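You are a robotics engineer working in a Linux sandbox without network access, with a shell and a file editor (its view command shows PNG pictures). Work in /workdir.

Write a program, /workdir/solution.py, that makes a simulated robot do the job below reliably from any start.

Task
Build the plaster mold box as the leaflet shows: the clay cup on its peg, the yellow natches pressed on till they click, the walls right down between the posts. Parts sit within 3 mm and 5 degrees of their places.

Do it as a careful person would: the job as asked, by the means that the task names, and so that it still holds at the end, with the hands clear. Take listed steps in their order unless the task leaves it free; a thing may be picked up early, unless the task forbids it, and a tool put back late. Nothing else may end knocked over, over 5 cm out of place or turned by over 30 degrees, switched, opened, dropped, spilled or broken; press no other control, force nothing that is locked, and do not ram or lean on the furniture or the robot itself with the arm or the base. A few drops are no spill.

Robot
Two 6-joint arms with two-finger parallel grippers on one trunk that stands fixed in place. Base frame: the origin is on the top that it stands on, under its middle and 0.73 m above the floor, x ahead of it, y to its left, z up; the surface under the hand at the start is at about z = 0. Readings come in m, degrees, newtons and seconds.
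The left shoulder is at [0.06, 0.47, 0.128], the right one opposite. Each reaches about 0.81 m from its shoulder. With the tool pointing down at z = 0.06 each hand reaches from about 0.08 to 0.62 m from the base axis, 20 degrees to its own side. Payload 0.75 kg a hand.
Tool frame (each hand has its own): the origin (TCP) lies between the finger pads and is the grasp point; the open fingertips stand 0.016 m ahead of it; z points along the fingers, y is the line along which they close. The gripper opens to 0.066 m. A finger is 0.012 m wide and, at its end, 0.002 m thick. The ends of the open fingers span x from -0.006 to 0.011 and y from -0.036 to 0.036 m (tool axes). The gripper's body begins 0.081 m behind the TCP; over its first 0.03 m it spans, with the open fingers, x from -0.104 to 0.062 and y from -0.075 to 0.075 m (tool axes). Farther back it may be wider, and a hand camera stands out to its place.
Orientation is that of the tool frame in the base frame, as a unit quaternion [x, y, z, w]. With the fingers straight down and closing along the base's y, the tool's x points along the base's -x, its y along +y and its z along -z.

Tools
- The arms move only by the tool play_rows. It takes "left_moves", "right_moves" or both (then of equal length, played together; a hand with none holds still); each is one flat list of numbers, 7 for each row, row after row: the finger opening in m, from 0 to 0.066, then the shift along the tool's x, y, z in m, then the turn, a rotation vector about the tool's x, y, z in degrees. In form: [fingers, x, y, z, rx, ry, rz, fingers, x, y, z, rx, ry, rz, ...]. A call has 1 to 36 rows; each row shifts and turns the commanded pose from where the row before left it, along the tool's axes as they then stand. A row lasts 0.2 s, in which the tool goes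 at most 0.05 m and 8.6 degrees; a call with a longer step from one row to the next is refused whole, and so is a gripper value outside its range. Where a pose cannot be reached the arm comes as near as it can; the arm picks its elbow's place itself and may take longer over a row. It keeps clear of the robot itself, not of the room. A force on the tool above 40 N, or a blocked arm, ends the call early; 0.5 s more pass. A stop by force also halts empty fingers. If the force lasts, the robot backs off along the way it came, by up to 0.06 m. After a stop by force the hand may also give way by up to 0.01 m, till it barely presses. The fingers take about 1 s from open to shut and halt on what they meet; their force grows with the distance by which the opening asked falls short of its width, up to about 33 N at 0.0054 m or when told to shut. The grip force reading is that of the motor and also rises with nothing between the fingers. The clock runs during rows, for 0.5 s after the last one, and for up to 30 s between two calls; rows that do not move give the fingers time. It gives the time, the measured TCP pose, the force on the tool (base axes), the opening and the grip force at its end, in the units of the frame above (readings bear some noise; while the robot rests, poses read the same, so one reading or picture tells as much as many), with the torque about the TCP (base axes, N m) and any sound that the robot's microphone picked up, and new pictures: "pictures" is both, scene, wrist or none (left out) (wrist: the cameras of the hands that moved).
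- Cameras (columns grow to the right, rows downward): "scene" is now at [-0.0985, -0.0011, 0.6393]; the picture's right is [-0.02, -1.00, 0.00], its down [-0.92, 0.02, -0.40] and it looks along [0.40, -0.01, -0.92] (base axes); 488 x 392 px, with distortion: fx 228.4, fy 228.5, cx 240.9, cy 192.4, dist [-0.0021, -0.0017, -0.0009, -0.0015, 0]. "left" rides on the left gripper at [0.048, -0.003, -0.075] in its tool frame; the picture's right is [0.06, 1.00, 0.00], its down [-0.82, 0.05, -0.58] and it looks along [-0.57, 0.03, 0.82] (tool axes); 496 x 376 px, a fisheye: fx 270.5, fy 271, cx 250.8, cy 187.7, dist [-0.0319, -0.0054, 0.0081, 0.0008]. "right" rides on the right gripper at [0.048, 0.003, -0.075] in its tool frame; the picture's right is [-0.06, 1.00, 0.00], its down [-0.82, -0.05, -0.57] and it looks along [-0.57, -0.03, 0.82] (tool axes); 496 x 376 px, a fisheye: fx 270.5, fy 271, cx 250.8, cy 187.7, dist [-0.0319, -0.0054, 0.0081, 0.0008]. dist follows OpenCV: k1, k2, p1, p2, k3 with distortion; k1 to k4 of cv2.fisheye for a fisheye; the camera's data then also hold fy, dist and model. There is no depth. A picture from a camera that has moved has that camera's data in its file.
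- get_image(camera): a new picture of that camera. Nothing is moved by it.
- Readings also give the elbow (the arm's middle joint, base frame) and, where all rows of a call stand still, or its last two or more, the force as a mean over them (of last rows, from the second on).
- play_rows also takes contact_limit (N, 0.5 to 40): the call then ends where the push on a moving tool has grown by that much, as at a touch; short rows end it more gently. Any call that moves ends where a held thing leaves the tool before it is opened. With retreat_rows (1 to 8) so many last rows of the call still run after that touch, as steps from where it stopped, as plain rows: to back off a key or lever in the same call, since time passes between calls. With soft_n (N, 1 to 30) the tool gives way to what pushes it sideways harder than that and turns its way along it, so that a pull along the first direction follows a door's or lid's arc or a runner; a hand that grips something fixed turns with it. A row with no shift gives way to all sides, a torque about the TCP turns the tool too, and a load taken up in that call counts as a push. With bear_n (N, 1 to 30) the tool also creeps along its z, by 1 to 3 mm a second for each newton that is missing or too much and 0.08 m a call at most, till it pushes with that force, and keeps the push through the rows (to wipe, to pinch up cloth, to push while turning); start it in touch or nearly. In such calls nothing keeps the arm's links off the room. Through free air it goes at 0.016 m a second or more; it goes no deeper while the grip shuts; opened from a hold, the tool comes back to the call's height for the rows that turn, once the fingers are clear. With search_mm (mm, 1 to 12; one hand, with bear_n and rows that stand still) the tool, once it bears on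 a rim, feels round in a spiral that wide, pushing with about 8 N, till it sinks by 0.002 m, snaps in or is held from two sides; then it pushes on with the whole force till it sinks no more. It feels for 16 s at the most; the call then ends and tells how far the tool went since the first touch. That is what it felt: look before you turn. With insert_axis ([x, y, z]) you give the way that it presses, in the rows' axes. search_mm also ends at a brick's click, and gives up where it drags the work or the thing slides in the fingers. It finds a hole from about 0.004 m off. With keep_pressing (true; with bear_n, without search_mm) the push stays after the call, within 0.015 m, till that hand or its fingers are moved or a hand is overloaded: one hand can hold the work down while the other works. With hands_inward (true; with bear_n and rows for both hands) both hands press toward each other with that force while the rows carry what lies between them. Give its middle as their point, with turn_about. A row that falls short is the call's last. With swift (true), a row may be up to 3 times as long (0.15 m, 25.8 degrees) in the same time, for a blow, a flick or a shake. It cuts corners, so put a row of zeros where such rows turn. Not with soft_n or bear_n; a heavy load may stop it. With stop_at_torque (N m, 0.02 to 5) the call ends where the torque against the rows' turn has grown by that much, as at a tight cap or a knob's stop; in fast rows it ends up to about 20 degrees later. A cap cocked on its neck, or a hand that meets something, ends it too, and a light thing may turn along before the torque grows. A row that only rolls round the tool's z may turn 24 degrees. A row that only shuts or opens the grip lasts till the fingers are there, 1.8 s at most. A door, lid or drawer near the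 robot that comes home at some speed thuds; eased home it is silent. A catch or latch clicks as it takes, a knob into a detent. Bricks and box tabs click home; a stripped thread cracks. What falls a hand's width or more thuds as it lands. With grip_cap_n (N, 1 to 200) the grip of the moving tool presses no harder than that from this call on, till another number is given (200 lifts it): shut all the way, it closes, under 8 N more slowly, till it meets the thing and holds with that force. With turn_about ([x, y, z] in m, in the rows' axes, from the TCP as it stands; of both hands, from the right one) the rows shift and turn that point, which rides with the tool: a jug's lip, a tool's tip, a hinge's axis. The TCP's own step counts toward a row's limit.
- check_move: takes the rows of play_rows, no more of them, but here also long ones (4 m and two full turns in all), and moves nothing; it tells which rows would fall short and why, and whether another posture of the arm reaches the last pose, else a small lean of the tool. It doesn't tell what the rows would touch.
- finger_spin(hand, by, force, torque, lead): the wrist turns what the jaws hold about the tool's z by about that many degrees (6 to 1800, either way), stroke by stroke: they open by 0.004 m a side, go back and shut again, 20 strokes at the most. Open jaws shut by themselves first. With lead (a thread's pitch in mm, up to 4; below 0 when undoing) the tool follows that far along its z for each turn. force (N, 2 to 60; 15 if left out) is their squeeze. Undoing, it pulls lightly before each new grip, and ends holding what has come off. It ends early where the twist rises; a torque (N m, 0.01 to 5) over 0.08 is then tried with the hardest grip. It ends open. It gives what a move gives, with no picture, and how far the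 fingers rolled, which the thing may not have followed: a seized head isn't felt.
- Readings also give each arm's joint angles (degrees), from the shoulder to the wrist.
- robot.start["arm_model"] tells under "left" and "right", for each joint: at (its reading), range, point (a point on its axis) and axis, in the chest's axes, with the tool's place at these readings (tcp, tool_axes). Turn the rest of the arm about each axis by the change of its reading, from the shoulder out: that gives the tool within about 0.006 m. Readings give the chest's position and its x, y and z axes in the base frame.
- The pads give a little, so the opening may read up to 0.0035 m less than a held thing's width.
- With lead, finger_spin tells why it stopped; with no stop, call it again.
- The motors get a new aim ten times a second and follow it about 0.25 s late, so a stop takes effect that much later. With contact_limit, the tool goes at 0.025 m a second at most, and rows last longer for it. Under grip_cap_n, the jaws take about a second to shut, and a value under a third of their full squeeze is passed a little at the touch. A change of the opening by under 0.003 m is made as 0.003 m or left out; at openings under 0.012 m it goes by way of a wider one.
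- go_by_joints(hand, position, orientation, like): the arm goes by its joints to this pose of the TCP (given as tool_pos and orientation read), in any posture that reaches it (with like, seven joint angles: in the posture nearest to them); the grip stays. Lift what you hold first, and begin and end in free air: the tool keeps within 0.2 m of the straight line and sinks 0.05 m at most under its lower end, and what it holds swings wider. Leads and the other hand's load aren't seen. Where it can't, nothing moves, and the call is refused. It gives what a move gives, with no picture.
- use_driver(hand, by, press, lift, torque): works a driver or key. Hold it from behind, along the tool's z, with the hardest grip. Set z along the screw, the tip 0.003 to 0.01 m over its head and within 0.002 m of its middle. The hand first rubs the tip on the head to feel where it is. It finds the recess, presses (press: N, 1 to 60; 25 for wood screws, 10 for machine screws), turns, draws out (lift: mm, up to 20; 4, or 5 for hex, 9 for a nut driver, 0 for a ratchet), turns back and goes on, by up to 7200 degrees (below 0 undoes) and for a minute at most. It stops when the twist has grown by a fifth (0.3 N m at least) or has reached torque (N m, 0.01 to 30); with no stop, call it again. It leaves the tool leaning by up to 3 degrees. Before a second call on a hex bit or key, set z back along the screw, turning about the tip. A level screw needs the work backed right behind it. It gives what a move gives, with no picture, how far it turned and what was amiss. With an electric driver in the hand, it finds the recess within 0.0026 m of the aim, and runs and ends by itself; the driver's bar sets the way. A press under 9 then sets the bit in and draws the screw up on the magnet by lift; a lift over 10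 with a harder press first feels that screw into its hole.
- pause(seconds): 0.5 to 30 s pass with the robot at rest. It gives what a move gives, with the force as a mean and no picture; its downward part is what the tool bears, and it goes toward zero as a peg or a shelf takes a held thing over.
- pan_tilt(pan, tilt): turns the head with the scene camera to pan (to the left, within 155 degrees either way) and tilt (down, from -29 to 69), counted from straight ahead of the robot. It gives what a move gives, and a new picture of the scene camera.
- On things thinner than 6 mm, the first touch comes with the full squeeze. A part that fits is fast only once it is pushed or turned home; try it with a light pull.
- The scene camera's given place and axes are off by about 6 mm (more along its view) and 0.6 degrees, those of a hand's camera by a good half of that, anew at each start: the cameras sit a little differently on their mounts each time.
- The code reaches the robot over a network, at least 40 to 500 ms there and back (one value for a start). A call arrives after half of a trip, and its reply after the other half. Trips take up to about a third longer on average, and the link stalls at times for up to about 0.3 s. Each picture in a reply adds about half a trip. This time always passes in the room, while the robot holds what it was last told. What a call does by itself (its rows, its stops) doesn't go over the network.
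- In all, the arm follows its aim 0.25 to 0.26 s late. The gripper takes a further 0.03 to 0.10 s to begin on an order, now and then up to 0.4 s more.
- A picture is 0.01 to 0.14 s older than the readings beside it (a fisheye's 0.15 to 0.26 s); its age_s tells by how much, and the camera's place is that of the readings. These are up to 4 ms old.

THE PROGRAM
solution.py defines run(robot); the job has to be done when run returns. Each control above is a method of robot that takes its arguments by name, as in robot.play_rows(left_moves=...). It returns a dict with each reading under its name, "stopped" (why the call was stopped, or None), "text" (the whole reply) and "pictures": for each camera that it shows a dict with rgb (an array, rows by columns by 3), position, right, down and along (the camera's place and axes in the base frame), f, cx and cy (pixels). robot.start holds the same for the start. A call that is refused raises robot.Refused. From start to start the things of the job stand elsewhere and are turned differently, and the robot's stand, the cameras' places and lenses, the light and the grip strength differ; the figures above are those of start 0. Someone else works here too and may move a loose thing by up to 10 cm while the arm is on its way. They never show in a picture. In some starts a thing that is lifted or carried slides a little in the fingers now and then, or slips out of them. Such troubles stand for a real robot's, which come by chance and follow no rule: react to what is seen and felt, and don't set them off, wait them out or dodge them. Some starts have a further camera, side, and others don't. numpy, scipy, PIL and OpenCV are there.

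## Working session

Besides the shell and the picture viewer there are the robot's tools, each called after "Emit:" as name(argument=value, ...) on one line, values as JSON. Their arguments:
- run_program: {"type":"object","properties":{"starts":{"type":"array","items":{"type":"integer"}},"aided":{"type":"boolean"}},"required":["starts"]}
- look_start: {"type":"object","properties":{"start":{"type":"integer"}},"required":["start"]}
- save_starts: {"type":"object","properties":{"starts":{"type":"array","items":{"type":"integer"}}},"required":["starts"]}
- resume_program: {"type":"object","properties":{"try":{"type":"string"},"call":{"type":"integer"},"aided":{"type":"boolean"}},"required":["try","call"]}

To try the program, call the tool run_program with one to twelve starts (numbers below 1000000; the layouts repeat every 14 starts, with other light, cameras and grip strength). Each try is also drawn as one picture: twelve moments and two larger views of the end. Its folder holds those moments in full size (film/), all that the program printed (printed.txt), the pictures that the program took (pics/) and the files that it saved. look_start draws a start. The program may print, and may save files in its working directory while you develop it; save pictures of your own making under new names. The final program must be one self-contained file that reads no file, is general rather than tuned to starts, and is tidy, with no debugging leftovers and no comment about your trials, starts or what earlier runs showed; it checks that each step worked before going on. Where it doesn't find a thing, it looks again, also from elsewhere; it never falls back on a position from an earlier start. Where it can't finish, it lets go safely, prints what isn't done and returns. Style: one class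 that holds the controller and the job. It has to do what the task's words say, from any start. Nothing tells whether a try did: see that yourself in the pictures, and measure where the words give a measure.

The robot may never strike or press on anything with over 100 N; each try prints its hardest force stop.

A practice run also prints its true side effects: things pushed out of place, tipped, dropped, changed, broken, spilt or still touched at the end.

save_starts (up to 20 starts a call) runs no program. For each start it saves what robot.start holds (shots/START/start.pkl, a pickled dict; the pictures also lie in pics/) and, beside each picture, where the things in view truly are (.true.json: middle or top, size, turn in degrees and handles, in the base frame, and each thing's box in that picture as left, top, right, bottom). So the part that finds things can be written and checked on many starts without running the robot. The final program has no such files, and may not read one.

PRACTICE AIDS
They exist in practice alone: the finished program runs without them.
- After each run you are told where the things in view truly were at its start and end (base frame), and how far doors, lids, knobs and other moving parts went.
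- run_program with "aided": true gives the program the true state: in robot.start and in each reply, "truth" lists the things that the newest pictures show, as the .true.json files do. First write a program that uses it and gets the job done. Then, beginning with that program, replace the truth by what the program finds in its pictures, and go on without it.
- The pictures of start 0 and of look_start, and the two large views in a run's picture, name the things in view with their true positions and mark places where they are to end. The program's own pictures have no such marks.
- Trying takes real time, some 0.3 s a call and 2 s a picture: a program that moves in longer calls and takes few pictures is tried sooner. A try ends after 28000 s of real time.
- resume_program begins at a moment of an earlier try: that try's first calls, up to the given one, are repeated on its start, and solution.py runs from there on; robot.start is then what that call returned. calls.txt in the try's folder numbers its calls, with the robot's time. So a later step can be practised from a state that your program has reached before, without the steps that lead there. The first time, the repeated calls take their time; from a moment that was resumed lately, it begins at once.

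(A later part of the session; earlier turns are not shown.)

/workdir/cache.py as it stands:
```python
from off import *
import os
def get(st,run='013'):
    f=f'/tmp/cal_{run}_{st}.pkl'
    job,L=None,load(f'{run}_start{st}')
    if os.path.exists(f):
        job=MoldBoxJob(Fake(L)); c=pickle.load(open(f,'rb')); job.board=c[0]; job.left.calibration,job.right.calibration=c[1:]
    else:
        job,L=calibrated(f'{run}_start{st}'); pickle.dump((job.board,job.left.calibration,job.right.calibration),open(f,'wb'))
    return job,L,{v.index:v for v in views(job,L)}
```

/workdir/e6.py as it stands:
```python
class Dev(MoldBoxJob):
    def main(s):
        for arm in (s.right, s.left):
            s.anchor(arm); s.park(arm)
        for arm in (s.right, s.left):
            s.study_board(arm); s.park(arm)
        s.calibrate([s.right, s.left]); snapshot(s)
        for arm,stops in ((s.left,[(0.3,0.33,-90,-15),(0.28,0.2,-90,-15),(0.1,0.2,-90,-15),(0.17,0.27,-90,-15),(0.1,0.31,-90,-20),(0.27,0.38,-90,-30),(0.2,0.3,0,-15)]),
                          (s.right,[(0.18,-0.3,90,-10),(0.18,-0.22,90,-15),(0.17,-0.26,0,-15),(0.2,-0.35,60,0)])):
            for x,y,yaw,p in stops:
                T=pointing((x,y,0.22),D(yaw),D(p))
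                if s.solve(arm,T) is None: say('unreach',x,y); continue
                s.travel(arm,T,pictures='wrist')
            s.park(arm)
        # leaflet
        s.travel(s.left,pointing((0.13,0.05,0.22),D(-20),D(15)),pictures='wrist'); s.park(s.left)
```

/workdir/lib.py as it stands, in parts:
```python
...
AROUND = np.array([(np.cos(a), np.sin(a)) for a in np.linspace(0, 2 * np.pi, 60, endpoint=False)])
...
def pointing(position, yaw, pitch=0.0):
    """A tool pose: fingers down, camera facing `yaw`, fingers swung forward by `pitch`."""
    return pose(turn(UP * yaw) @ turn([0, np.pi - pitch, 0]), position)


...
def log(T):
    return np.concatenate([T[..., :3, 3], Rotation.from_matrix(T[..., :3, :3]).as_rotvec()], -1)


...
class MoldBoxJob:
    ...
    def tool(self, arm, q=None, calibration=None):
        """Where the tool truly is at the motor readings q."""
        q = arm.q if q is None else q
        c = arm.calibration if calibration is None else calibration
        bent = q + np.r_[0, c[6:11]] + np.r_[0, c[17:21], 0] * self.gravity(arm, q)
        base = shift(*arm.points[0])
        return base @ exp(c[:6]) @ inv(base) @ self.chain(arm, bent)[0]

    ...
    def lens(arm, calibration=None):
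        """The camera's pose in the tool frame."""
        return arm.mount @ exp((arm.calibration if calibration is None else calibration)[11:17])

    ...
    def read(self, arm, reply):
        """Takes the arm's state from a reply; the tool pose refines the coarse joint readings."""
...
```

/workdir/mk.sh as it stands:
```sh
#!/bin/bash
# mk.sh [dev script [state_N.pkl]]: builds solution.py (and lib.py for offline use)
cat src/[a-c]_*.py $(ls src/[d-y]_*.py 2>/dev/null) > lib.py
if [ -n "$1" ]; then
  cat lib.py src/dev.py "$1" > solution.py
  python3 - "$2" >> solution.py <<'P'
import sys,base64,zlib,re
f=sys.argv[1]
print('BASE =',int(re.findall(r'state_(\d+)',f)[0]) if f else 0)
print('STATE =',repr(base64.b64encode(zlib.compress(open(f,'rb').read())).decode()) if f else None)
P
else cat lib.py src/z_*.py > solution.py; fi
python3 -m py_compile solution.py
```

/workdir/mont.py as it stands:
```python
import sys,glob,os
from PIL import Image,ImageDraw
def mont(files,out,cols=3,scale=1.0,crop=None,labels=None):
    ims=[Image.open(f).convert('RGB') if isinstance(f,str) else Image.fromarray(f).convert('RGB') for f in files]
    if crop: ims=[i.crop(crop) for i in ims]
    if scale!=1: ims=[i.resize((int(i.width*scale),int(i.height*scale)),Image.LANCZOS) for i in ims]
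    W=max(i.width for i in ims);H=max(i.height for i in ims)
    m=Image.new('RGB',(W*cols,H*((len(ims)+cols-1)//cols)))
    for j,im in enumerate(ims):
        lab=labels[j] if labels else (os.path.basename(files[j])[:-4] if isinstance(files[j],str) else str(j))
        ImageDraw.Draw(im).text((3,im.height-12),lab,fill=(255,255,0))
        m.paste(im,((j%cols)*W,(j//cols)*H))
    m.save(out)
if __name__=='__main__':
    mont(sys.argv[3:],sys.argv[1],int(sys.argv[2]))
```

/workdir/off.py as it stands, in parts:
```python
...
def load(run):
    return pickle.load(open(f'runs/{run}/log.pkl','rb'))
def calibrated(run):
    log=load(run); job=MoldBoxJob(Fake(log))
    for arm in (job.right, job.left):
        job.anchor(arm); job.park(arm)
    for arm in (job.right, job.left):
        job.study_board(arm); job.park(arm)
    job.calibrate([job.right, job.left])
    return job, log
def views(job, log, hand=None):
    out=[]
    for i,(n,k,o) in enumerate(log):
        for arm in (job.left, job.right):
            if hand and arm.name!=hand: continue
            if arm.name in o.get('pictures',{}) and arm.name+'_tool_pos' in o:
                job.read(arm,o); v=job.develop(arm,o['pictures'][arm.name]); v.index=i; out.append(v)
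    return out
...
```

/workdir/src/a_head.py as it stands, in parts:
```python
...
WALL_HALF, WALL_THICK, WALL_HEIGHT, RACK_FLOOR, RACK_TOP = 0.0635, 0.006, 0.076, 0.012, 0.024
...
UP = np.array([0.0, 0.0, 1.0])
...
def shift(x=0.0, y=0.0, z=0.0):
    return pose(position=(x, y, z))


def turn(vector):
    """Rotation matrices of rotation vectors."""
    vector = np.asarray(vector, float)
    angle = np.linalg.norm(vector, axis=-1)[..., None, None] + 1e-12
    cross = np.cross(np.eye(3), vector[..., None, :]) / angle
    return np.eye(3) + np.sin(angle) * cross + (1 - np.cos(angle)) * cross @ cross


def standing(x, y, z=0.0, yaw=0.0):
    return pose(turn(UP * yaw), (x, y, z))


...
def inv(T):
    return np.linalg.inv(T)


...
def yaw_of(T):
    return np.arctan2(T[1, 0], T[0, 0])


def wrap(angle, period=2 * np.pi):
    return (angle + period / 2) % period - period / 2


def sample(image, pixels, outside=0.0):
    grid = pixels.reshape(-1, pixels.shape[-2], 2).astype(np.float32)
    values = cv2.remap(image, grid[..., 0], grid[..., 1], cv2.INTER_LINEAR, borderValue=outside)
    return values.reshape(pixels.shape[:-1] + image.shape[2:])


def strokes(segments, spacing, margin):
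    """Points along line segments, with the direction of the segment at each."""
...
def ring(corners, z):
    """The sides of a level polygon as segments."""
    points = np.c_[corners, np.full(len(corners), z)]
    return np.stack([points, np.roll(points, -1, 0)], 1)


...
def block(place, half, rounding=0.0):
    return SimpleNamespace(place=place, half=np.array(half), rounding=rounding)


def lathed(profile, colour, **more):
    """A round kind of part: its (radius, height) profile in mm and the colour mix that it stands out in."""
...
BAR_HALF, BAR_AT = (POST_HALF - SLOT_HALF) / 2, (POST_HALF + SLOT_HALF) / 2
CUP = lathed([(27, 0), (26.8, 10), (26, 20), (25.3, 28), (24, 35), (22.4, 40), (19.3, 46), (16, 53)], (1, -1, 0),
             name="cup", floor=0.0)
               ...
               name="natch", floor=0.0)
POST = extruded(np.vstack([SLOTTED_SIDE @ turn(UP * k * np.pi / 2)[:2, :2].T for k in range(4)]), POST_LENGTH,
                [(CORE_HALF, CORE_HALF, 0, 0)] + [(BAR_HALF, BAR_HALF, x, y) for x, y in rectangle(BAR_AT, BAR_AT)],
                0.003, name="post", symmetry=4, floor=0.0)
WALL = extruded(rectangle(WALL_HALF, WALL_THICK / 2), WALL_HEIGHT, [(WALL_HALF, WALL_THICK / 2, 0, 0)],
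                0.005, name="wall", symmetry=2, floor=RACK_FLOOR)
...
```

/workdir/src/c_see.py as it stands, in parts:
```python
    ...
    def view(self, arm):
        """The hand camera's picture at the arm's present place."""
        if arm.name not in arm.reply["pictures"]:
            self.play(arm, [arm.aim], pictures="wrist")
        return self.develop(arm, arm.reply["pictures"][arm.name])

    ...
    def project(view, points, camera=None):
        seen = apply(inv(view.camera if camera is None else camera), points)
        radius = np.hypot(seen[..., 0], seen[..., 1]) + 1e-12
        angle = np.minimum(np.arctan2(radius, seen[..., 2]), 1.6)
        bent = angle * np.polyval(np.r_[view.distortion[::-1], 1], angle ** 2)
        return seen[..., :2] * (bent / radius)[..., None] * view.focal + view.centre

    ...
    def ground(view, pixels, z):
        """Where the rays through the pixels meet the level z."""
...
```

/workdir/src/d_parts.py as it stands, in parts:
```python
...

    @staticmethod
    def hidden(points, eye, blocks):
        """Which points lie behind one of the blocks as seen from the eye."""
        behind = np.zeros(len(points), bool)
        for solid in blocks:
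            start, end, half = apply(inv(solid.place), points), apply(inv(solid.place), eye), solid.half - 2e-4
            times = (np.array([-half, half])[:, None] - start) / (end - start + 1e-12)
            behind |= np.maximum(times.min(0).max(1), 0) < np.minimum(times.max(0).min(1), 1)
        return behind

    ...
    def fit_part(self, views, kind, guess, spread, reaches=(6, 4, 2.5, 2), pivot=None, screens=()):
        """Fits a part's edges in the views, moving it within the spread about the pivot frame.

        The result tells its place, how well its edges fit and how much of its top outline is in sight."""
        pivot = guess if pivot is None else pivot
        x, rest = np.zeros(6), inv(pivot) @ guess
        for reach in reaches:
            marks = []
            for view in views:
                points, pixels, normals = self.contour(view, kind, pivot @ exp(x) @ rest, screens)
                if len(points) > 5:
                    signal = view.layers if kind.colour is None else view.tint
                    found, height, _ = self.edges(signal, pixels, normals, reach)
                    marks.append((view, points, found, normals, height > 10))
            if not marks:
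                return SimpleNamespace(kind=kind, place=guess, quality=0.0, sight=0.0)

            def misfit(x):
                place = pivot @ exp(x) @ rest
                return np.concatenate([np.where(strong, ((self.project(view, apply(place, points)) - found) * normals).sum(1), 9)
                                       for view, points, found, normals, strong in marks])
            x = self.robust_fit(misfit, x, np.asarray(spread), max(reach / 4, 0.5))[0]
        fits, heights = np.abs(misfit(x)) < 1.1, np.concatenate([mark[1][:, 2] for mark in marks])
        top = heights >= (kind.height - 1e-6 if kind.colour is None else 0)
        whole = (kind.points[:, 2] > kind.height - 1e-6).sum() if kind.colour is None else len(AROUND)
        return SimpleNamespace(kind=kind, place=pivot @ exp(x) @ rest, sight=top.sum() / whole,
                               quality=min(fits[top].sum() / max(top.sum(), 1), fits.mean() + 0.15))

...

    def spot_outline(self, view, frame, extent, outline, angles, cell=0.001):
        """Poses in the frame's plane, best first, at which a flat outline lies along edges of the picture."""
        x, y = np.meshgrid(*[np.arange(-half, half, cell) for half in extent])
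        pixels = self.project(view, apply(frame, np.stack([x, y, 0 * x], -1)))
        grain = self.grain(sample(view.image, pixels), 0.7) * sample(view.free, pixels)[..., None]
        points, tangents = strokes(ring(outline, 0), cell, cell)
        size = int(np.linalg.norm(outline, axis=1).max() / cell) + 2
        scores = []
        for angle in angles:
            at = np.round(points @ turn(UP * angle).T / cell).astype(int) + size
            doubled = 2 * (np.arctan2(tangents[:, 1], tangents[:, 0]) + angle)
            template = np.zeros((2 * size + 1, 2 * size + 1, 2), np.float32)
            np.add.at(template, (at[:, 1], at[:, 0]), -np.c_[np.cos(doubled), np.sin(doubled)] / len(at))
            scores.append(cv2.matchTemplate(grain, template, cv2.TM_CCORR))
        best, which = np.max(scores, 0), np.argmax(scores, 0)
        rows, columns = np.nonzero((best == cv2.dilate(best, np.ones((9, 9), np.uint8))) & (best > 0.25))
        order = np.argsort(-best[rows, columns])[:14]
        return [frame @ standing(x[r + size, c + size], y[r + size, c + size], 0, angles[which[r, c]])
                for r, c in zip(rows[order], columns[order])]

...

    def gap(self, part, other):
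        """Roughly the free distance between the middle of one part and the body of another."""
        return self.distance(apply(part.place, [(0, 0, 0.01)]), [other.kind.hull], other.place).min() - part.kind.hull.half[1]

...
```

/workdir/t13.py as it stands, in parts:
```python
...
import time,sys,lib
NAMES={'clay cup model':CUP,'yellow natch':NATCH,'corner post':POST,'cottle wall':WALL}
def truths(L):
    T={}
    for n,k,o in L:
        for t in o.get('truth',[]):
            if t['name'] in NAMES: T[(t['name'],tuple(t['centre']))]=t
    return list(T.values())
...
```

```bash
cd /workdir && python3 - <<'E'
s=open('src/a_head.py').read()
a=s.index('CUP = lathed'); b=s.index('POST = extruded')
s=s[:a]+'''CUP = lathed([(26.7, 0), (27, 10), (26.4, 20), (25.3, 28), (24.4, 35), (22.6, 40), (17.2, 50), (13, 53)], (1, -1, 0),
             name="cup", floor=0.0)
NATCH = lathed([(10.8, 0)] + [(11.2 * np.cos(a), 10.5 + 9.5 * np.sin(a)) for a in np.linspace(0, np.pi / 2, 8)],
               (0.5, 0.5, -1), name="natch", floor=0.0)
'''+s[b:]
open('src/a_head.py','w').write(s)
s=open('src/d_parts.py').read()
s=s.replace("""                    marks.append((view, points, found, normals, height > 10))""","""                    marks.append((view, points, found + normals * 0.5 * (kind.colour is not None), normals, height > 10))""")
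a=s.index('    def spot_outline'); b=s.index('    def gap(')
s=s[:a]+'''    def spot_outline(self, views, z, outline, angles, cell=0.001):
        """Poses at height z, best first, at which a flat outline lies along edges of the pictures.

        Of several views only what is tan in all of them counts, which leaves what truly lies at that height."""
        middle = np.mean([self.ground(view, (view.centre[0], 130), z) for view in views], 0)
        x, y = np.meshgrid(*[centre + np.arange(-0.22, 0.22, cell) for centre in middle[:2]])
        pixels = [self.project(view, np.stack([x, y, 0 * x + z], -1)) for view in views]
        free = [sample(view.free, at) > 0.99 for view, at in zip(views, pixels)]
        if len(views) == 1:
            plan = sample(views[0].image, pixels[0])
        else:
            tints = [np.where(shown, sample(view.tint, at), np.nan) for view, at, shown in zip(views, pixels, free)]
            plan = np.maximum(np.nan_to_num(np.fmin.reduce(tints)), 0)[..., None] / 2
        grain = self.grain(plan) * np.any(free, 0)[..., None]
        points, tangents = strokes(ring(outline, 0), cell, cell)
        size = int(np.linalg.norm(outline, axis=1).max() / cell) + 2
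        scores = []
        for angle in angles:
            at = np.round(points @ turn(UP * angle).T / cell).astype(int) + size
            doubled = 2 * (np.arctan2(tangents[:, 1], tangents[:, 0]) + angle)
            template = np.zeros((2 * size + 1, 2 * size + 1, 2), np.float32)
            np.add.at(template, (at[:, 1], at[:, 0]), -np.c_[np.cos(doubled), np.sin(doubled)] / len(at))
            scores.append(cv2.matchTemplate(grain, template, cv2.TM_CCORR))
        best, which = np.max(scores, 0), np.argmax(scores, 0)
        rows, columns = np.nonzero((best == cv2.dilate(best, np.ones((9, 9), np.uint8))) & (best > 0.25))
        order = np.argsort(-best[rows, columns])[:14]
        return [standing(x[r + size, c + size], y[r + size, c + size], z, angles[which[r, c]])
                for r, c in zip(rows[order], columns[order])]

    def spot_round(self, view, kind):
        """Rough places of round parts from their colour and size."""
        soft = cv2.GaussianBlur(view.image, (0, 0), 1)
        mask = (soft @ kind.colour > np.maximum(30, (0.3 if kind is CUP else 0.45) * soft[..., 0])).astype(np.uint8)
        _, _, stats, centres = cv2.connectedComponentsWithStats(mask)
        middles = self.ground(view, centres[1:], kind.height / 2)
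        sizes = view.focal[0] * kind.hull.half[0] / np.linalg.norm(middles - view.camera[:3, 3], axis=1)
        return [shift(*middle[:2]) for middle, share in zip(middles, stats[1:, 4] / (np.pi * sizes ** 2)) if 0.4 < share < 2]

    def spot(self, views, kind):
        """Rough poses at which an upright part of that kind may stand."""
        if kind.colour is not None:
            return [place for view in views for place in self.spot_round(view, kind)]
        top = kind.floor + kind.height
        if kind is WALL:
            found = self.spot_outline(views, top, kind.outline, np.radians(np.arange(0, 180, 1.5)), 0.0015)
        else:
            found = [place for view in views
                     for place in self.spot_outline([view], top, kind.outline, np.radians(np.arange(0, 90, 6)))[:8]]
        return [place @ shift(z=-kind.height) for place in found]

    def confirm(self, views, kind, guess, screens=()):
        """Fits an upright part near the guess."""
        if kind is WALL:
            screens = [*screens, block(guess, (0.3, 0.3, RACK_TOP - RACK_FLOOR + 0.002))]
        return self.fit_part(views, kind, guess, (0.005, 0.005, 1e-5, 1e-5, 1e-5, 0.1 if kind.symmetry else 1e-5),
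                             screens=screens)

    def detect(self, views, kind):
        """The upright parts of that kind in the views."""
        parts, found = [self.confirm(views, kind, guess) for guess in self.spot(views, kind)], []
        for part in sorted(parts, key=lambda part: -part.quality):
            if part.quality > 0.7 and part.sight > 0.7 and all(self.gap(part, other) > 0.002 for other in found):
                found.append(part)
        return found

'''+s[b:]
a=s.index('    @staticmethod\n    def grain'); b=s.index('    def spot_outline')
s=s[:a]+'''    @staticmethod
    def grain(image):
        """The direction of the edges in an image, as the cosine and sine of the doubled angle."""
        down, right = (cv2.Sobel(image, cv2.CV_32F, *order, scale=1 / 8).reshape(image.shape) for order in ((0, 1), (1, 0)))
        parts = [(right ** 2 - down ** 2).sum(2), 2 * (right * down).sum(2), (right ** 2 + down ** 2).sum(2)]
        parts = [cv2.GaussianBlur(part, (0, 0), 0.7) for part in parts]
        return cv2.GaussianBlur(np.dstack(parts[:2]) / (parts[2][..., None] + 30), (0, 0), 0.7)

'''+s[b:]
open('src/d_parts.py','w').write(s)
E
./mk.sh e6.py; cat > t20.py <<'E'
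from cache import *
from t13 import truths,NAMES
import time,sys
rows=[]
for st in range(int(sys.argv[1]),int(sys.argv[1])+6):
    job,L,V=get(st); T=truths(L)
    B=standing(0.174,0.033 if job.board[1,3]>0.01 else -0.017,0.028); gauge=B@inv(job.board)
    for kind in (CUP,NATCH,POST,WALL):
        vs=[V[i] for i in (range(35,39) if kind is WALL else range(27,32))]
        t0=time.process_time(); G=[job.confirm(vs,kind,g) for g in job.spot(vs,kind)]; t1=time.process_time()
        for p in G:
            P=gauge@p.place
            c=[t for t in T if NAMES[t['name']] is kind]
            d=[(P[:2,3]-t['centre'][:2]) for t in c]; i=np.argmin(np.linalg.norm(d,axis=1))
            dy=np.degrees(wrap(yaw_of(P)-np.radians(c[i]['yaw']),2*np.pi/kind.symmetry)) if kind.symmetry else 0
            rows.append((st,0,kind.name,p.quality,p.sight,*(d[i]*1e3),dy,p.place,i,t1-t0))
pickle.dump(rows,open(f'/tmp/det_{sys.argv[1]}.pkl','wb'))
E
cat > t14.py <<'E'
import pickle,numpy as np
np.set_printoptions(precision=2,suppress=True,linewidth=200)
R=pickle.load(open('/tmp/det_1.pkl','rb'))+pickle.load(open('/tmp/det_7.pkl','rb'))
for k in ('cup','natch','post','wall'):
    r=[x for x in R if x[2]==k and x[4]>0.7]; ok=np.array([np.hypot(x[5],x[6])<4 and abs(x[7])<4 for x in r]); A=np.array([x[3:8] for x in r])
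    g={}
    for x,o in zip(r,ok):
        if o: g[(x[0],x[9])]=max(g.get((x[0],x[9]),0),x[3])
    print(k,len(r),ok.sum(),'time',np.mean([x[-1] for x in r]).round(2),'things',len(g),'best q',np.sort(list(g.values()))[:8],np.median(list(g.values())))
    print('  sight',np.percentile(A[ok,1],[0,5,50]),'err mean',A[ok,2:].mean(0),'sd',A[ok,2:].std(0))
    print('  bad top',[(x[0],round(float(x[3]),2),round(float(x[4]),2),round(np.hypot(x[5],x[6]))) for x in sorted([x for x,o in zip(r,ok) if not o],key=lambda x:-x[3])[:10]])
E
(OMP_NUM_THREADS=1 python3 t20.py 1 & OMP_NUM_THREADS=1 python3 t20.py 7; wait); python3 t14.py
```

```text
cup 41 41 time 0.11 things 12 best q [0.8  0.95 0.97 1.   1.   1.   1.   1.  ] 1.0
  sight [2.08 2.08 3.12] err mean [-0.11 -0.34  0.  ] sd [0.43 0.46 0.  ]
  bad top []
natch 152 149 time 0.4 things 36 best q [0.77 0.84 0.86 0.89 0.92 0.92 0.93 0.94] 1.0
  sight [2.   3.   4.37] err mean [-0.48 -0.1   0.  ] sd [0.51 0.36 0.  ]
  bad top [(5, 0.2, 1.42, 278), (5, 0.17, 2.0, 211), (5, 0.13, 1.95, 253)]
post 353 156 time 2.3 things 48 best q [0.83 0.87 0.87 0.9  0.91 0.92 0.93 0.93] 0.9882812136441901
  sight [1.62 2.9  3.6 ] err mean [ 0.3  -0.01 -0.13] sd [0.56 0.34 0.67]
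  bad top [(12, 0.63, 3.23, 16), (1, 0.61, 3.19, 15), (12, 0.59, 1.83, 15), (1, 0.59, 4.0, 16), (4, 0.59, 3.54, 16), (9, 0.59, 3.27, 16), (11, 0.58, 3.44, 7), (9, 0.58, 3.12, 16), (7, 0.58, 3.94, 7), (7, 0.58, 3.94, 7)]
wall 49 48 time 0.68 things 48 best q [0.79 0.85 0.87 0.88 0.9  0.9  0.91 0.91] 0.9663862908794175
  sight [1.8  2.36 3.54] err mean [-0.42  0.32 -0.09] sd [0.59 0.46 0.21]
  bad top [(9, 0.39, 2.11, 39)]
```

```bash
cd /workdir; cat > t21.py <<'E'
from cache import *
from mont import mont
job,L,V=get(1)
ims=[]
def cyl(im,v,x,y,r,zs,c=(0,255,0)):
    for z in zs:
        px=job.project(v,np.c_[AROUND*r+(x,y),np.full(60,z)])
        cv2.polylines(im,[(px*2).astype(np.int32)],True,c)
for i in (29,31,37,10):
    v=V[i] if i in V else V[i+1]; im=cv2.resize((255*(v.image/255)**0.55).astype(np.uint8),None,fx=2,fy=2)
    cyl(im,v,0,0,0.04,(0,0.05,0.1,0.15)); 
    for s in (1,-1): cyl(im,v,0.06,0.47*s,0.1,(0,),(255,0,0)); cyl(im,v,0.06,0.47*s,0.06,(0.05,0.1),(255,255,0))
    ims.append(im)
mont(ims,'v/a.png',2,0.75)
print(job.left.points)
E
python3 t21.py
```

```text
[[0.06 0.47 0.08]
 [0.06 0.47 0.13]
 [0.08 0.47 0.43]
 [0.27 0.46 0.49]
 [0.37 0.46 0.52]
 [0.37 0.46 0.42]]
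```

View /workdir/v/a.png

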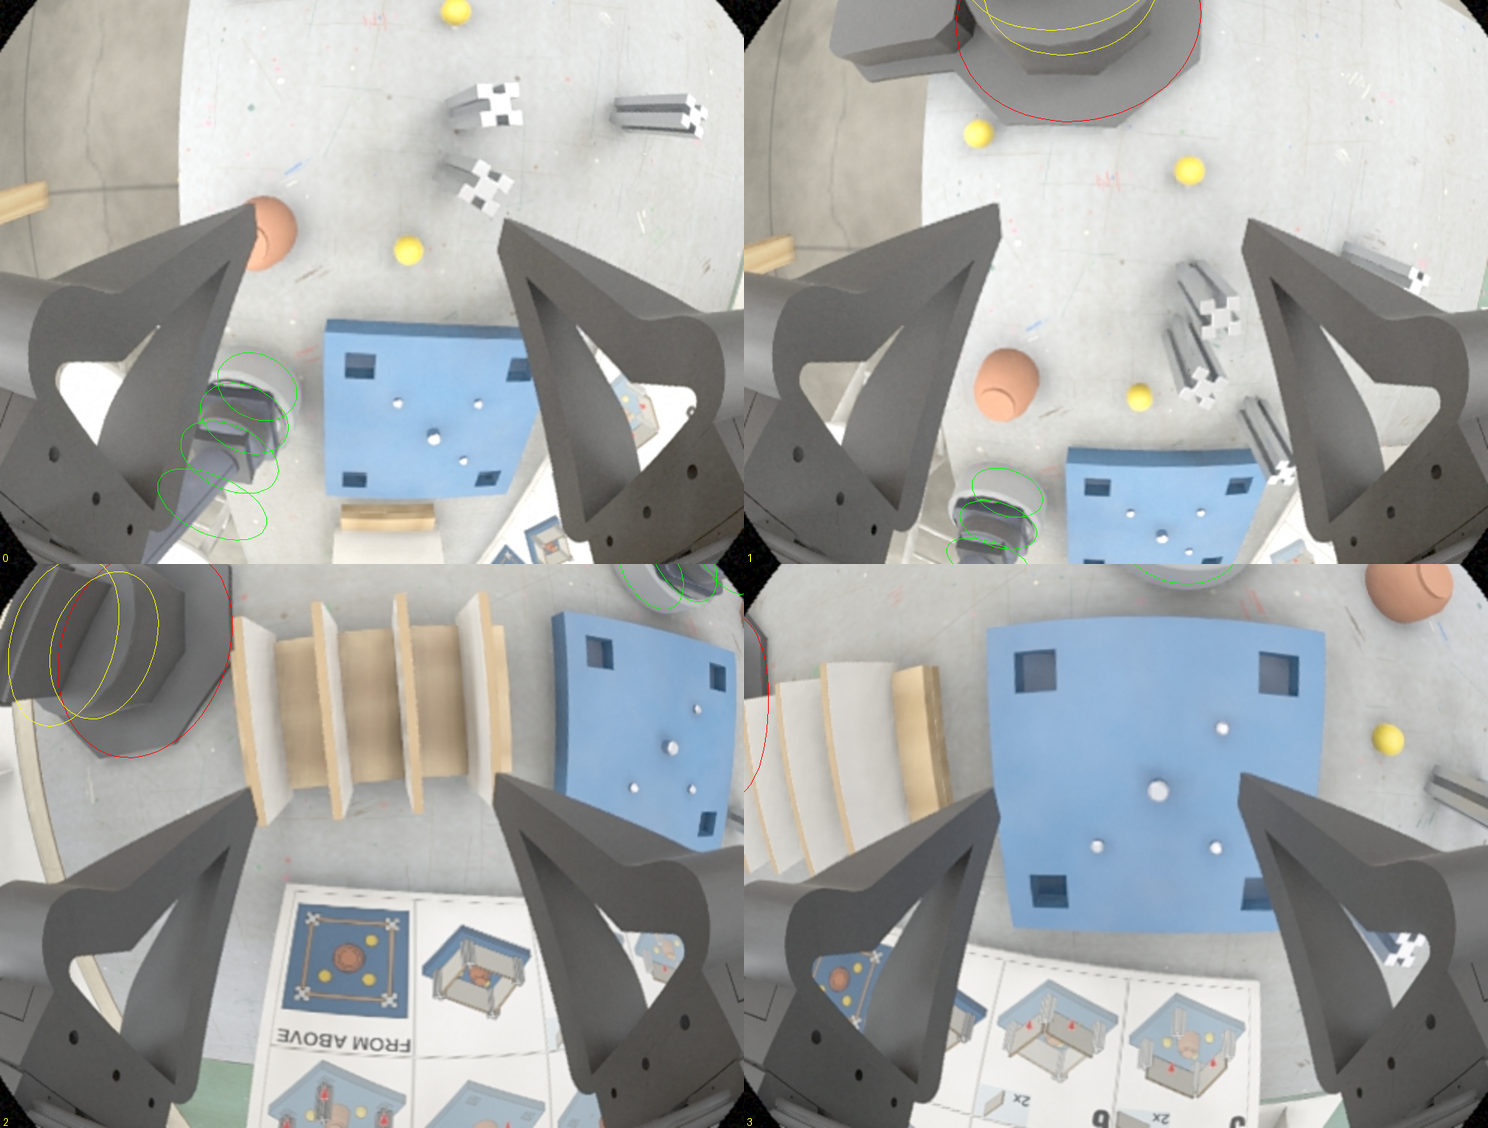

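```bash
cd /workdir && cut -c1-210 runs/012_start0/dev.txt | awk 'NR<8 || NR>26' | head -48; cat > t22.py <<'E'
from off import *
from mont import mont
ims=[];lab=[]
for run,hand in (('010_start0','left'),('011_start0','left'),('012_start0','right')):
    L=load(run)
    I=[(i,o) for i,(n,k,o) in enumerate(L) if hand in o.get('pictures',{}) and i>27 and o[hand+'_width']<0.055]
    print(run,[(i,o[hand+'_width'],round(o[hand+'_tool_pos'][2],2)) for i,o in I][:24])
E
python3 t22.py
```

```text
shut [ 0.15 -0.23 -0.15  0.03  0.1  -0.12] 0.0048 [148, -191, 50, 0.0, 0]
15 hover (0, 2) [ 0.13  1.98  2.71 -0.03  0.01  0.24] F [3.9, 10.7, 3.5] None [] [242, -17, 149, 90.0, 0]
16    dip [-0.26  1.74 -4.76  0.1   0.04 -0.22] F [1.3, 1.7, 4.8] None [] [242, -17, 141, 90.0, 0]
22 hover (0, -2) [ 0.34 -2.04  3.2   0.02 -0.07 -0.26] F [4.0, 10.5, 2.8] None [] [246, -17, 149, 90.0, 0]
23    dip [-0.55 -2.14 -5.25 -0.15  0.07  0.1 ] F [1.0, 1.7, 3.1] None [] [246, -17, 141, 90.0, 0]
29 hover (0, 1.2) [-0.19  1.46  3.53  0.02  0.02 -0.07] F [-0.3, -1.4, -1.9] None [] [242, -17, 149, 90.0, 0]
30    dip [-0.12  0.49 -5.43  0.04  0.08 -0.13] F [1.1, 1.8, 3.6] None [] [243, -17, 140, 90.0, 0]
94 down [  0.21  -1.01 -80.1   -0.22  -0.04  -0.2 ] F [2.9, 6.9, 14.0] None [] [244, -16, 66, 90.0, 0]
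96 open [  1.02  -1.11 -79.99  -0.3   -0.24  -0.2 ] F [2.2, 6.3, 1.1] None [] [245, -16, 66, 90.0, 0]
97 up [-0.59  0.87 21.97  0.11  0.14 -0.07] F [-1.7, -6.9, -5.0] None [] [245, -16, 66, 90.0, 0]
shut [-0.03  0.45 -0.18 -0.1   0.12 -0.11] 0.0048 [148, -237, 50, 0.0, 0]
111 hover (0, 2) [-0.01  2.21  3.31  0.09  0.06 -0.06] F [0.2, 1.8, 0.4] None [] [174, -85, 150, 0.0, 0]
112    dip [ 1.09  3.13 -3.76  0.33 -0.3   0.03] F [-0.9, 2.0, 8.9] None [] [175, -84, 143, 0.0, 2]
116 hover (0, -2) [-0.36 -1.91  3.26 -0.08  0.07  0.06] F [-0.2, -3.7, -0.5] None [] [174, -89, 150, 0.0, 1]
117    dip [ 1.15 -0.87 -5.93  0.02 -0.17 -0.11] F [0.6, 1.6, 3.9] None [] [175, -88, 140, 0.0, 2]
122 hover (0, 1.2) [0.01 1.17 3.28 0.01 0.04 0.05] F [0.0, -1.5, -2.7] None [] [174, -86, 150, 0.0, 1]
123    dip [ 1.25  0.52 -4.99 -0.01 -0.27 -0.1 ] F [0.1, 1.0, 3.3] None [] [175, -87, 141, 0.0, 2]
127 hover (0, -1.2) [-0.13 -1.53  3.27  0.01 -0.04  0.07] F [0.3, 0.3, -2.0] None [] [174, -89, 150, 0.0, 1]
128    dip [-0.44 -1.33 -6.57 -0.11  0.08 -0.32] F [0.1, 2.3, 3.1] None [] [174, -88, 140, 0.0, 1]
132 hover (2, 0) [ 1.99 -0.02  3.43 -0.08  0.05 -0.06] F [-2.1, -3.8, -4.5] None [] [176, -87, 150, 0.0, 1]
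133    dip [ 2.38  0.99 -4.68  0.12 -0.17 -0.08] F [0.3, 3.0, 7.5] None [] [176, -86, 142, 0.0, 4]
138 hover (-2, 0) [-2.13  0.26  3.29  0.02  0.07 -0.05] F [-0.8, -5.3, -3.0] None [] [172, -87, 150, 0.0, 4]
139    dip [-0.61  1.09 -5.96  0.1  -0.27 -0.09] F [0.6, 0.1, 4.4] None [] [173, -86, 141, 0.0, 4]
146 hover (1.2, 0) [ 0.83 -0.55  3.26 -0.1   0.07 -0.16] F [-1.3, -3.8, -4.0] None [] [175, -87, 150, 0.0, 4]
147    dip [ 1.61  1.15 -5.09  0.16 -0.05  0.28] F [-0.4, 2.1, 7.3] None [] [175, -86, 141, 0.0, 4]
154 hover (-1.2, 0) [-0.6   0.86  2.73  0.25 -0.07  0.05] F [1.3, 4.8, -0.2] None [] [173, -86, 149, 0.0, 5]
155    dip [-0.52  0.36 -5.58  0.25 -0.08  0.01] F [1.2, 0.9, 4.4] None [] [173, -87, 141, 0.0, 5]
161 hover (0, 0.6) [ 0.38  0.7   3.36  0.12 -0.06  0.04] F [-0.2, 0.1, -1.2] None [] [174, -86, 150, 0.0, 5]
162    dip [ 0.45  0.61 -5.91  0.03 -0.07  0.11] F [1.1, 1.8, 4.3] None [] [174, -86, 141, 0.0, 5]
167 hover (0, -0.6) [-0.03 -0.7   3.24  0.03  0.05  0.03] F [-0.6, -0.7, -1.4] None [] [174, -88, 150, 0.0, 4]
168    dip [ 0.35  0.1  -5.46  0.08 -0.28  0.01] F [0.7, 1.3, 5.5] None [] [174, -87, 141, 0.0, 5]
175 hover (0, 0) [ 1.13  0.24  3.75  0.02 -0.17 -0.07] F [0.6, 3.9, -0.6] None [] [175, -87, 150, 0.0, 5]
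176    dip [ 0.08  0.38 -5.58  0.01 -0.08  0.04] F [1.7, 1.0, 3.7] None [] [174, -87, 141, 0.0, 5]
183 hover (0, 0) [-0.03  0.49  2.98  0.01  0.06  0.04] F [1.9, 6.5, 1.1] None [] [174, -87, 149, 0.0, 4]
184    dip [ 0.85 -0.5  -5.61  0.   -0.27  0.01] F [1.2, 2.5, 5.3] None [] [174, -88, 141, 0.0, 5]
187 half [  1.41   1.84 -32.1    0.87  -0.72  -0.01] F [-0.7, 1.2, 14.7] None [] [172, -86, 115, -1.0, 27]
188 down [  7.67   5.99 -57.24   2.81  -1.39  -0.12] F [-0.5, -9.2, 36.2] None [] [176, -84, 110, -2.0, 32]
190 open [ -7.86   7.72 -69.05   1.45  -0.42   1.34] F [-3.5, 0.4, 18.7] None [] [178, -84, 98, 0.0, 43]
191 up [ 1.21 -0.35 25.8   0.26 -0.05 -0.08] F [0.0, -0.7, -1.0] None [] [178, -87, 99, -1.0, 45]
010_start0 [(33, 0.0514, 0.04), (34, 0.0514, 0.18), (35, 0.0514, 0.18), (40, 0.0514, 0.08), (41, 0.0514, 0.07), (49, 0.036, 0.07), (52, 0.0209, 0.02), (53, 0.0209, 0.16), (54, 0.0206, 0.16), (60, 0.0209, 0.06), (61, 0.0204, 0.05), (63, 0.0355, 0.05), (64, 0.0355, 0.13), (69, 0.0355, 0.07), (72, 0.0209, 0.02), (73, 0.0209, 0.16), (74, 0.0209, 0.16), (77, 0.0209, 0.06), (78, 0.0211, 0.05), (80, 0.036, 0.05), (81, 0.036, 0.13), (86, 0.036, 0.07), (89, 0.0209, 0.02), (90, 0.0209, 0.16)]
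011_start0 [(29, 0.0384, 0.13), (33, 0.023, 0.08), (34, 0.023, 0.21), (35, 0.023, 0.21), (38, 0.023, 0.11), (39, 0.023, 0.11), (40, 0.023, 0.11), (41, 0.023, 0.1), (42, 0.023, 0.1), (43, 0.023, 0.09), (44, 0.023, 0.09), (45, 0.023, 0.09), (46, 0.023, 0.1), (47, 0.023, 0.1), (48, 0.023, 0.1), (50, 0.0382, 0.1), (51, 0.0382, 0.15), (55, 0.0382, 0.13), (58, 0.0235, 0.08), (59, 0.0235, 0.21), (60, 0.0235, 0.21), (63, 0.0235, 0.11), (64, 0.0235, 0.11), (65, 0.0235, 0.11)]
012_start0 [(91, 0.0048, 0.14), (93, 0.0048, 0.11), (94, 0.0048, 0.07), (96, 0.0199, 0.07), (97, 0.0199, 0.17), (100, 0.0199, 0.12), (103, 0.0048, 0.05), (104, 0.0048, 0.17), (105, 0.0048, 0.17), (185, 0.0048, 0.14), (187, 0.0048, 0.12), (188, 0.0048, 0.09), (190, 0.0199, 0.08), (191, 0.0199, 0.18)]
```

```bash
cd /workdir && cat > t22.py <<'E'
from off import *
from mont import mont
ims=[];lab=[]
for run,hand,idx in (('010_start0','left',(34,40,53,60)),('011_start0','left',(34,38,59,63)),('012_start0','right',(100,103,104,185))):
    L=load(run)
    for i in idx: ims.append(L[i][2]['pictures'][hand]['rgb'][:260,80:420]); lab.append(f'{run[:3]} {i}')
mont(ims,'v/a.png',4,1.15,labels=lab)
E
python3 t22.py
```

```text
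(no output)
```

View /workdir/v/a.png

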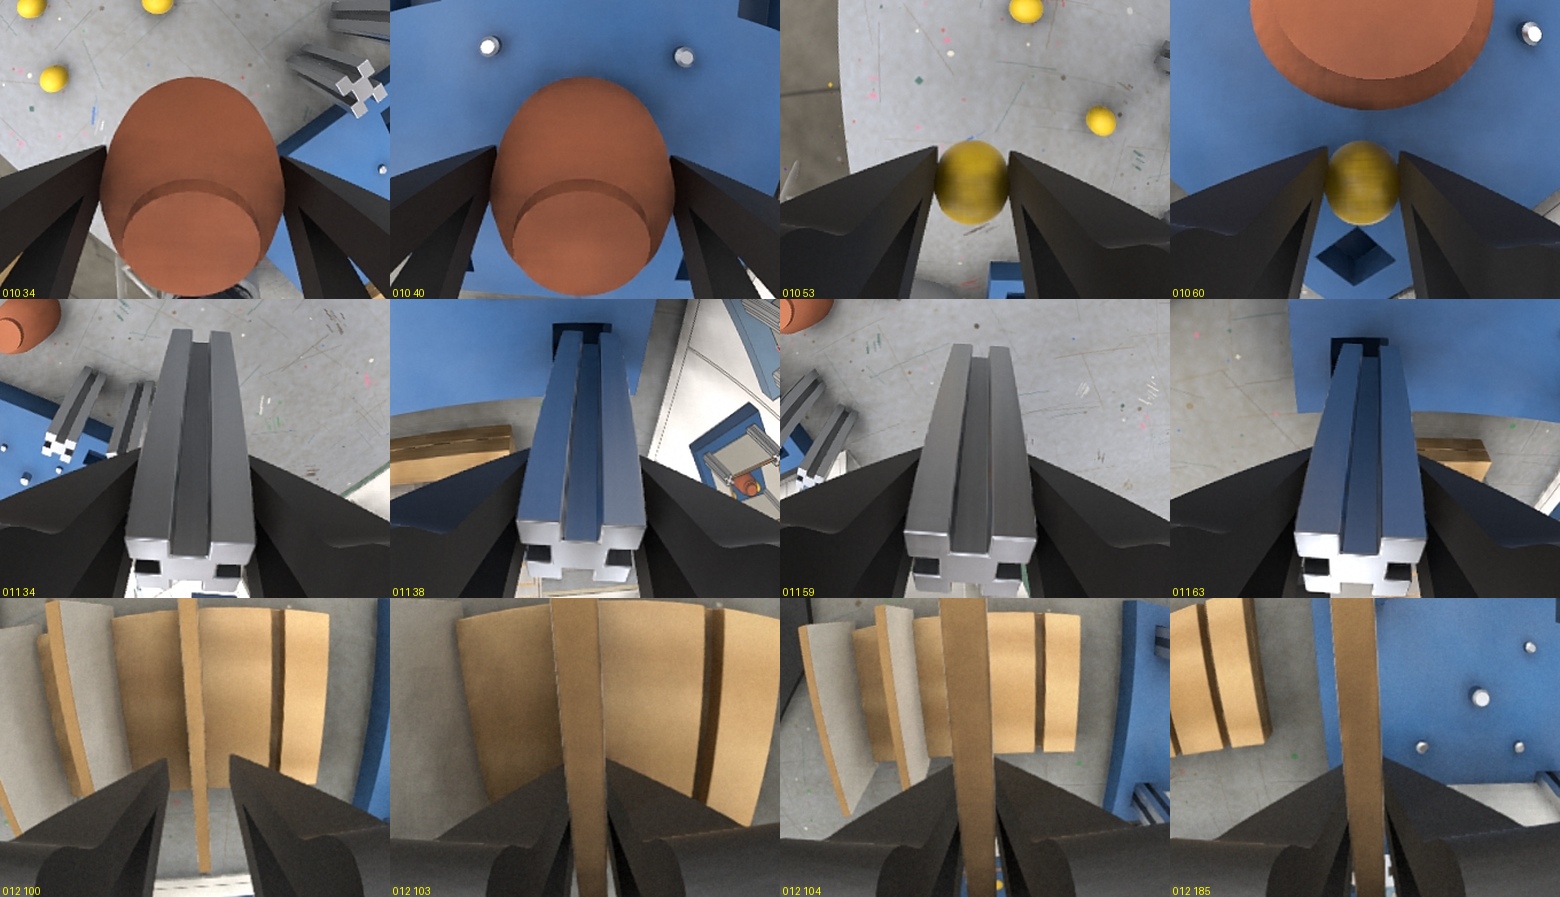

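```bash
cd /workdir && cat > t23.py <<'E'
from off import *
from mont import mont
job,_=calibrated('011_start0'); L=load('012_start0'); V={v.index:v for v in views(job,L,'right')}
print(list(V)); arm=job.right
print(mm:=log(job.lens(arm))*np.repeat([1e3,57.3],3))
ims=[V[i].image.astype(np.uint8)[:,150:350] for i in (103,104,105,185,187)]
mont([(255*(i/255)**0.7).astype(np.uint8) for i in ims],'v/a.png',5,1.5)
hold=inv(pointing((0,0,0.043),0,0)@shift(x=-0.003))
for i in V:
    v=V[i]
    if v.width>0.01 or i<3: continue
    T=job.tool(arm,v.q); v.free[:]=1
    p=job.fit_part([v],WALL,T@hold,(0.005,0.001,0.005,0.01,0.1,0.01),(12,8,5,3,2,2),pivot=T@shift(0.003,0,0.008))
    print(i,log(inv(hold)@inv(T)@p.place)*np.repeat([1e3,57.3],3),p.quality,p.sight,[(t['centre'],t['tilt']) for t in L[i][2]['truth'] if t['name']=='cottle wall' and np.linalg.norm(t['centre']-T[:3,3])<0.03])
E
python3 t23.py
```

```text
[4, 7, 8, 9, 91, 93, 94, 96, 97, 100, 103, 104, 105, 185, 187, 188, 190, 191]
[ 49.31   2.15 -74.16 -27.09 -28.79  90.05]
7 [ 2.    0.47 -0.59 -0.12 -0.37 -0.11] 0.9361702127659575 0.8703703703703703 [([0.148, -0.191, 0.05], 0)]
8 [ 2.33  0.32 -0.82 -0.08 -0.48 -0.15] 0.9565217391304348 0.8518518518518519 [([0.148, -0.192, 0.17], 0)]
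9 [ 2.9   0.21 -0.58 -0.06  0.15 -0.28] 0.9791666666666666 0.8888888888888888 [([0.245, -0.017, 0.17], 0)]
91 [ 3.09  0.13 -0.58 -0.05  0.43 -0.3 ] 0.9791666666666666 0.8888888888888888 [([0.244, -0.017, 0.139], 0)]
93 [ 3.78  0.12 -0.57 -0.03  0.81 -0.33] 0.9583333333333334 0.8888888888888888 [([0.244, -0.017, 0.105], 0)]
94 [ 5.48  0.23  1.45 -0.04 -1.63  0.01] 0.7916666666666666 0.8888888888888888 [([0.244, -0.016, 0.066], 0)]
103 [ 1.97  0.44 -0.18 -0.1  -0.16 -0.06] 0.9791666666666666 0.8888888888888888 [([0.148, -0.237, 0.05], 0)]
104 [ 2.1   0.3  -0.54 -0.07 -0.48 -0.13] 0.9782608695652174 0.8518518518518519 [([0.148, -0.238, 0.169], 0)]
105 [ 2.83  0.23 -0.65 -0.04 -0.15 -0.17] 0.9583333333333334 0.8888888888888888 [([0.175, -0.089, 0.171], 0)]
185 [ 5.    0.15 -0.12 -0.02 -4.41 -0.17] 1.0 0.8518518518518519 [([0.174, -0.088, 0.141], 5)]
187 [ 2.11  0.33  1.23 -0.09 -4.1   0.38] 0.6304347826086957 0.8518518518518519 [([0.172, -0.086, 0.115], 27)]
188 [-0.26  0.17  2.32 -0.    0.11  0.38] 0.5 0.8518518518518519 [([0.176, -0.084, 0.11], 32)]
```

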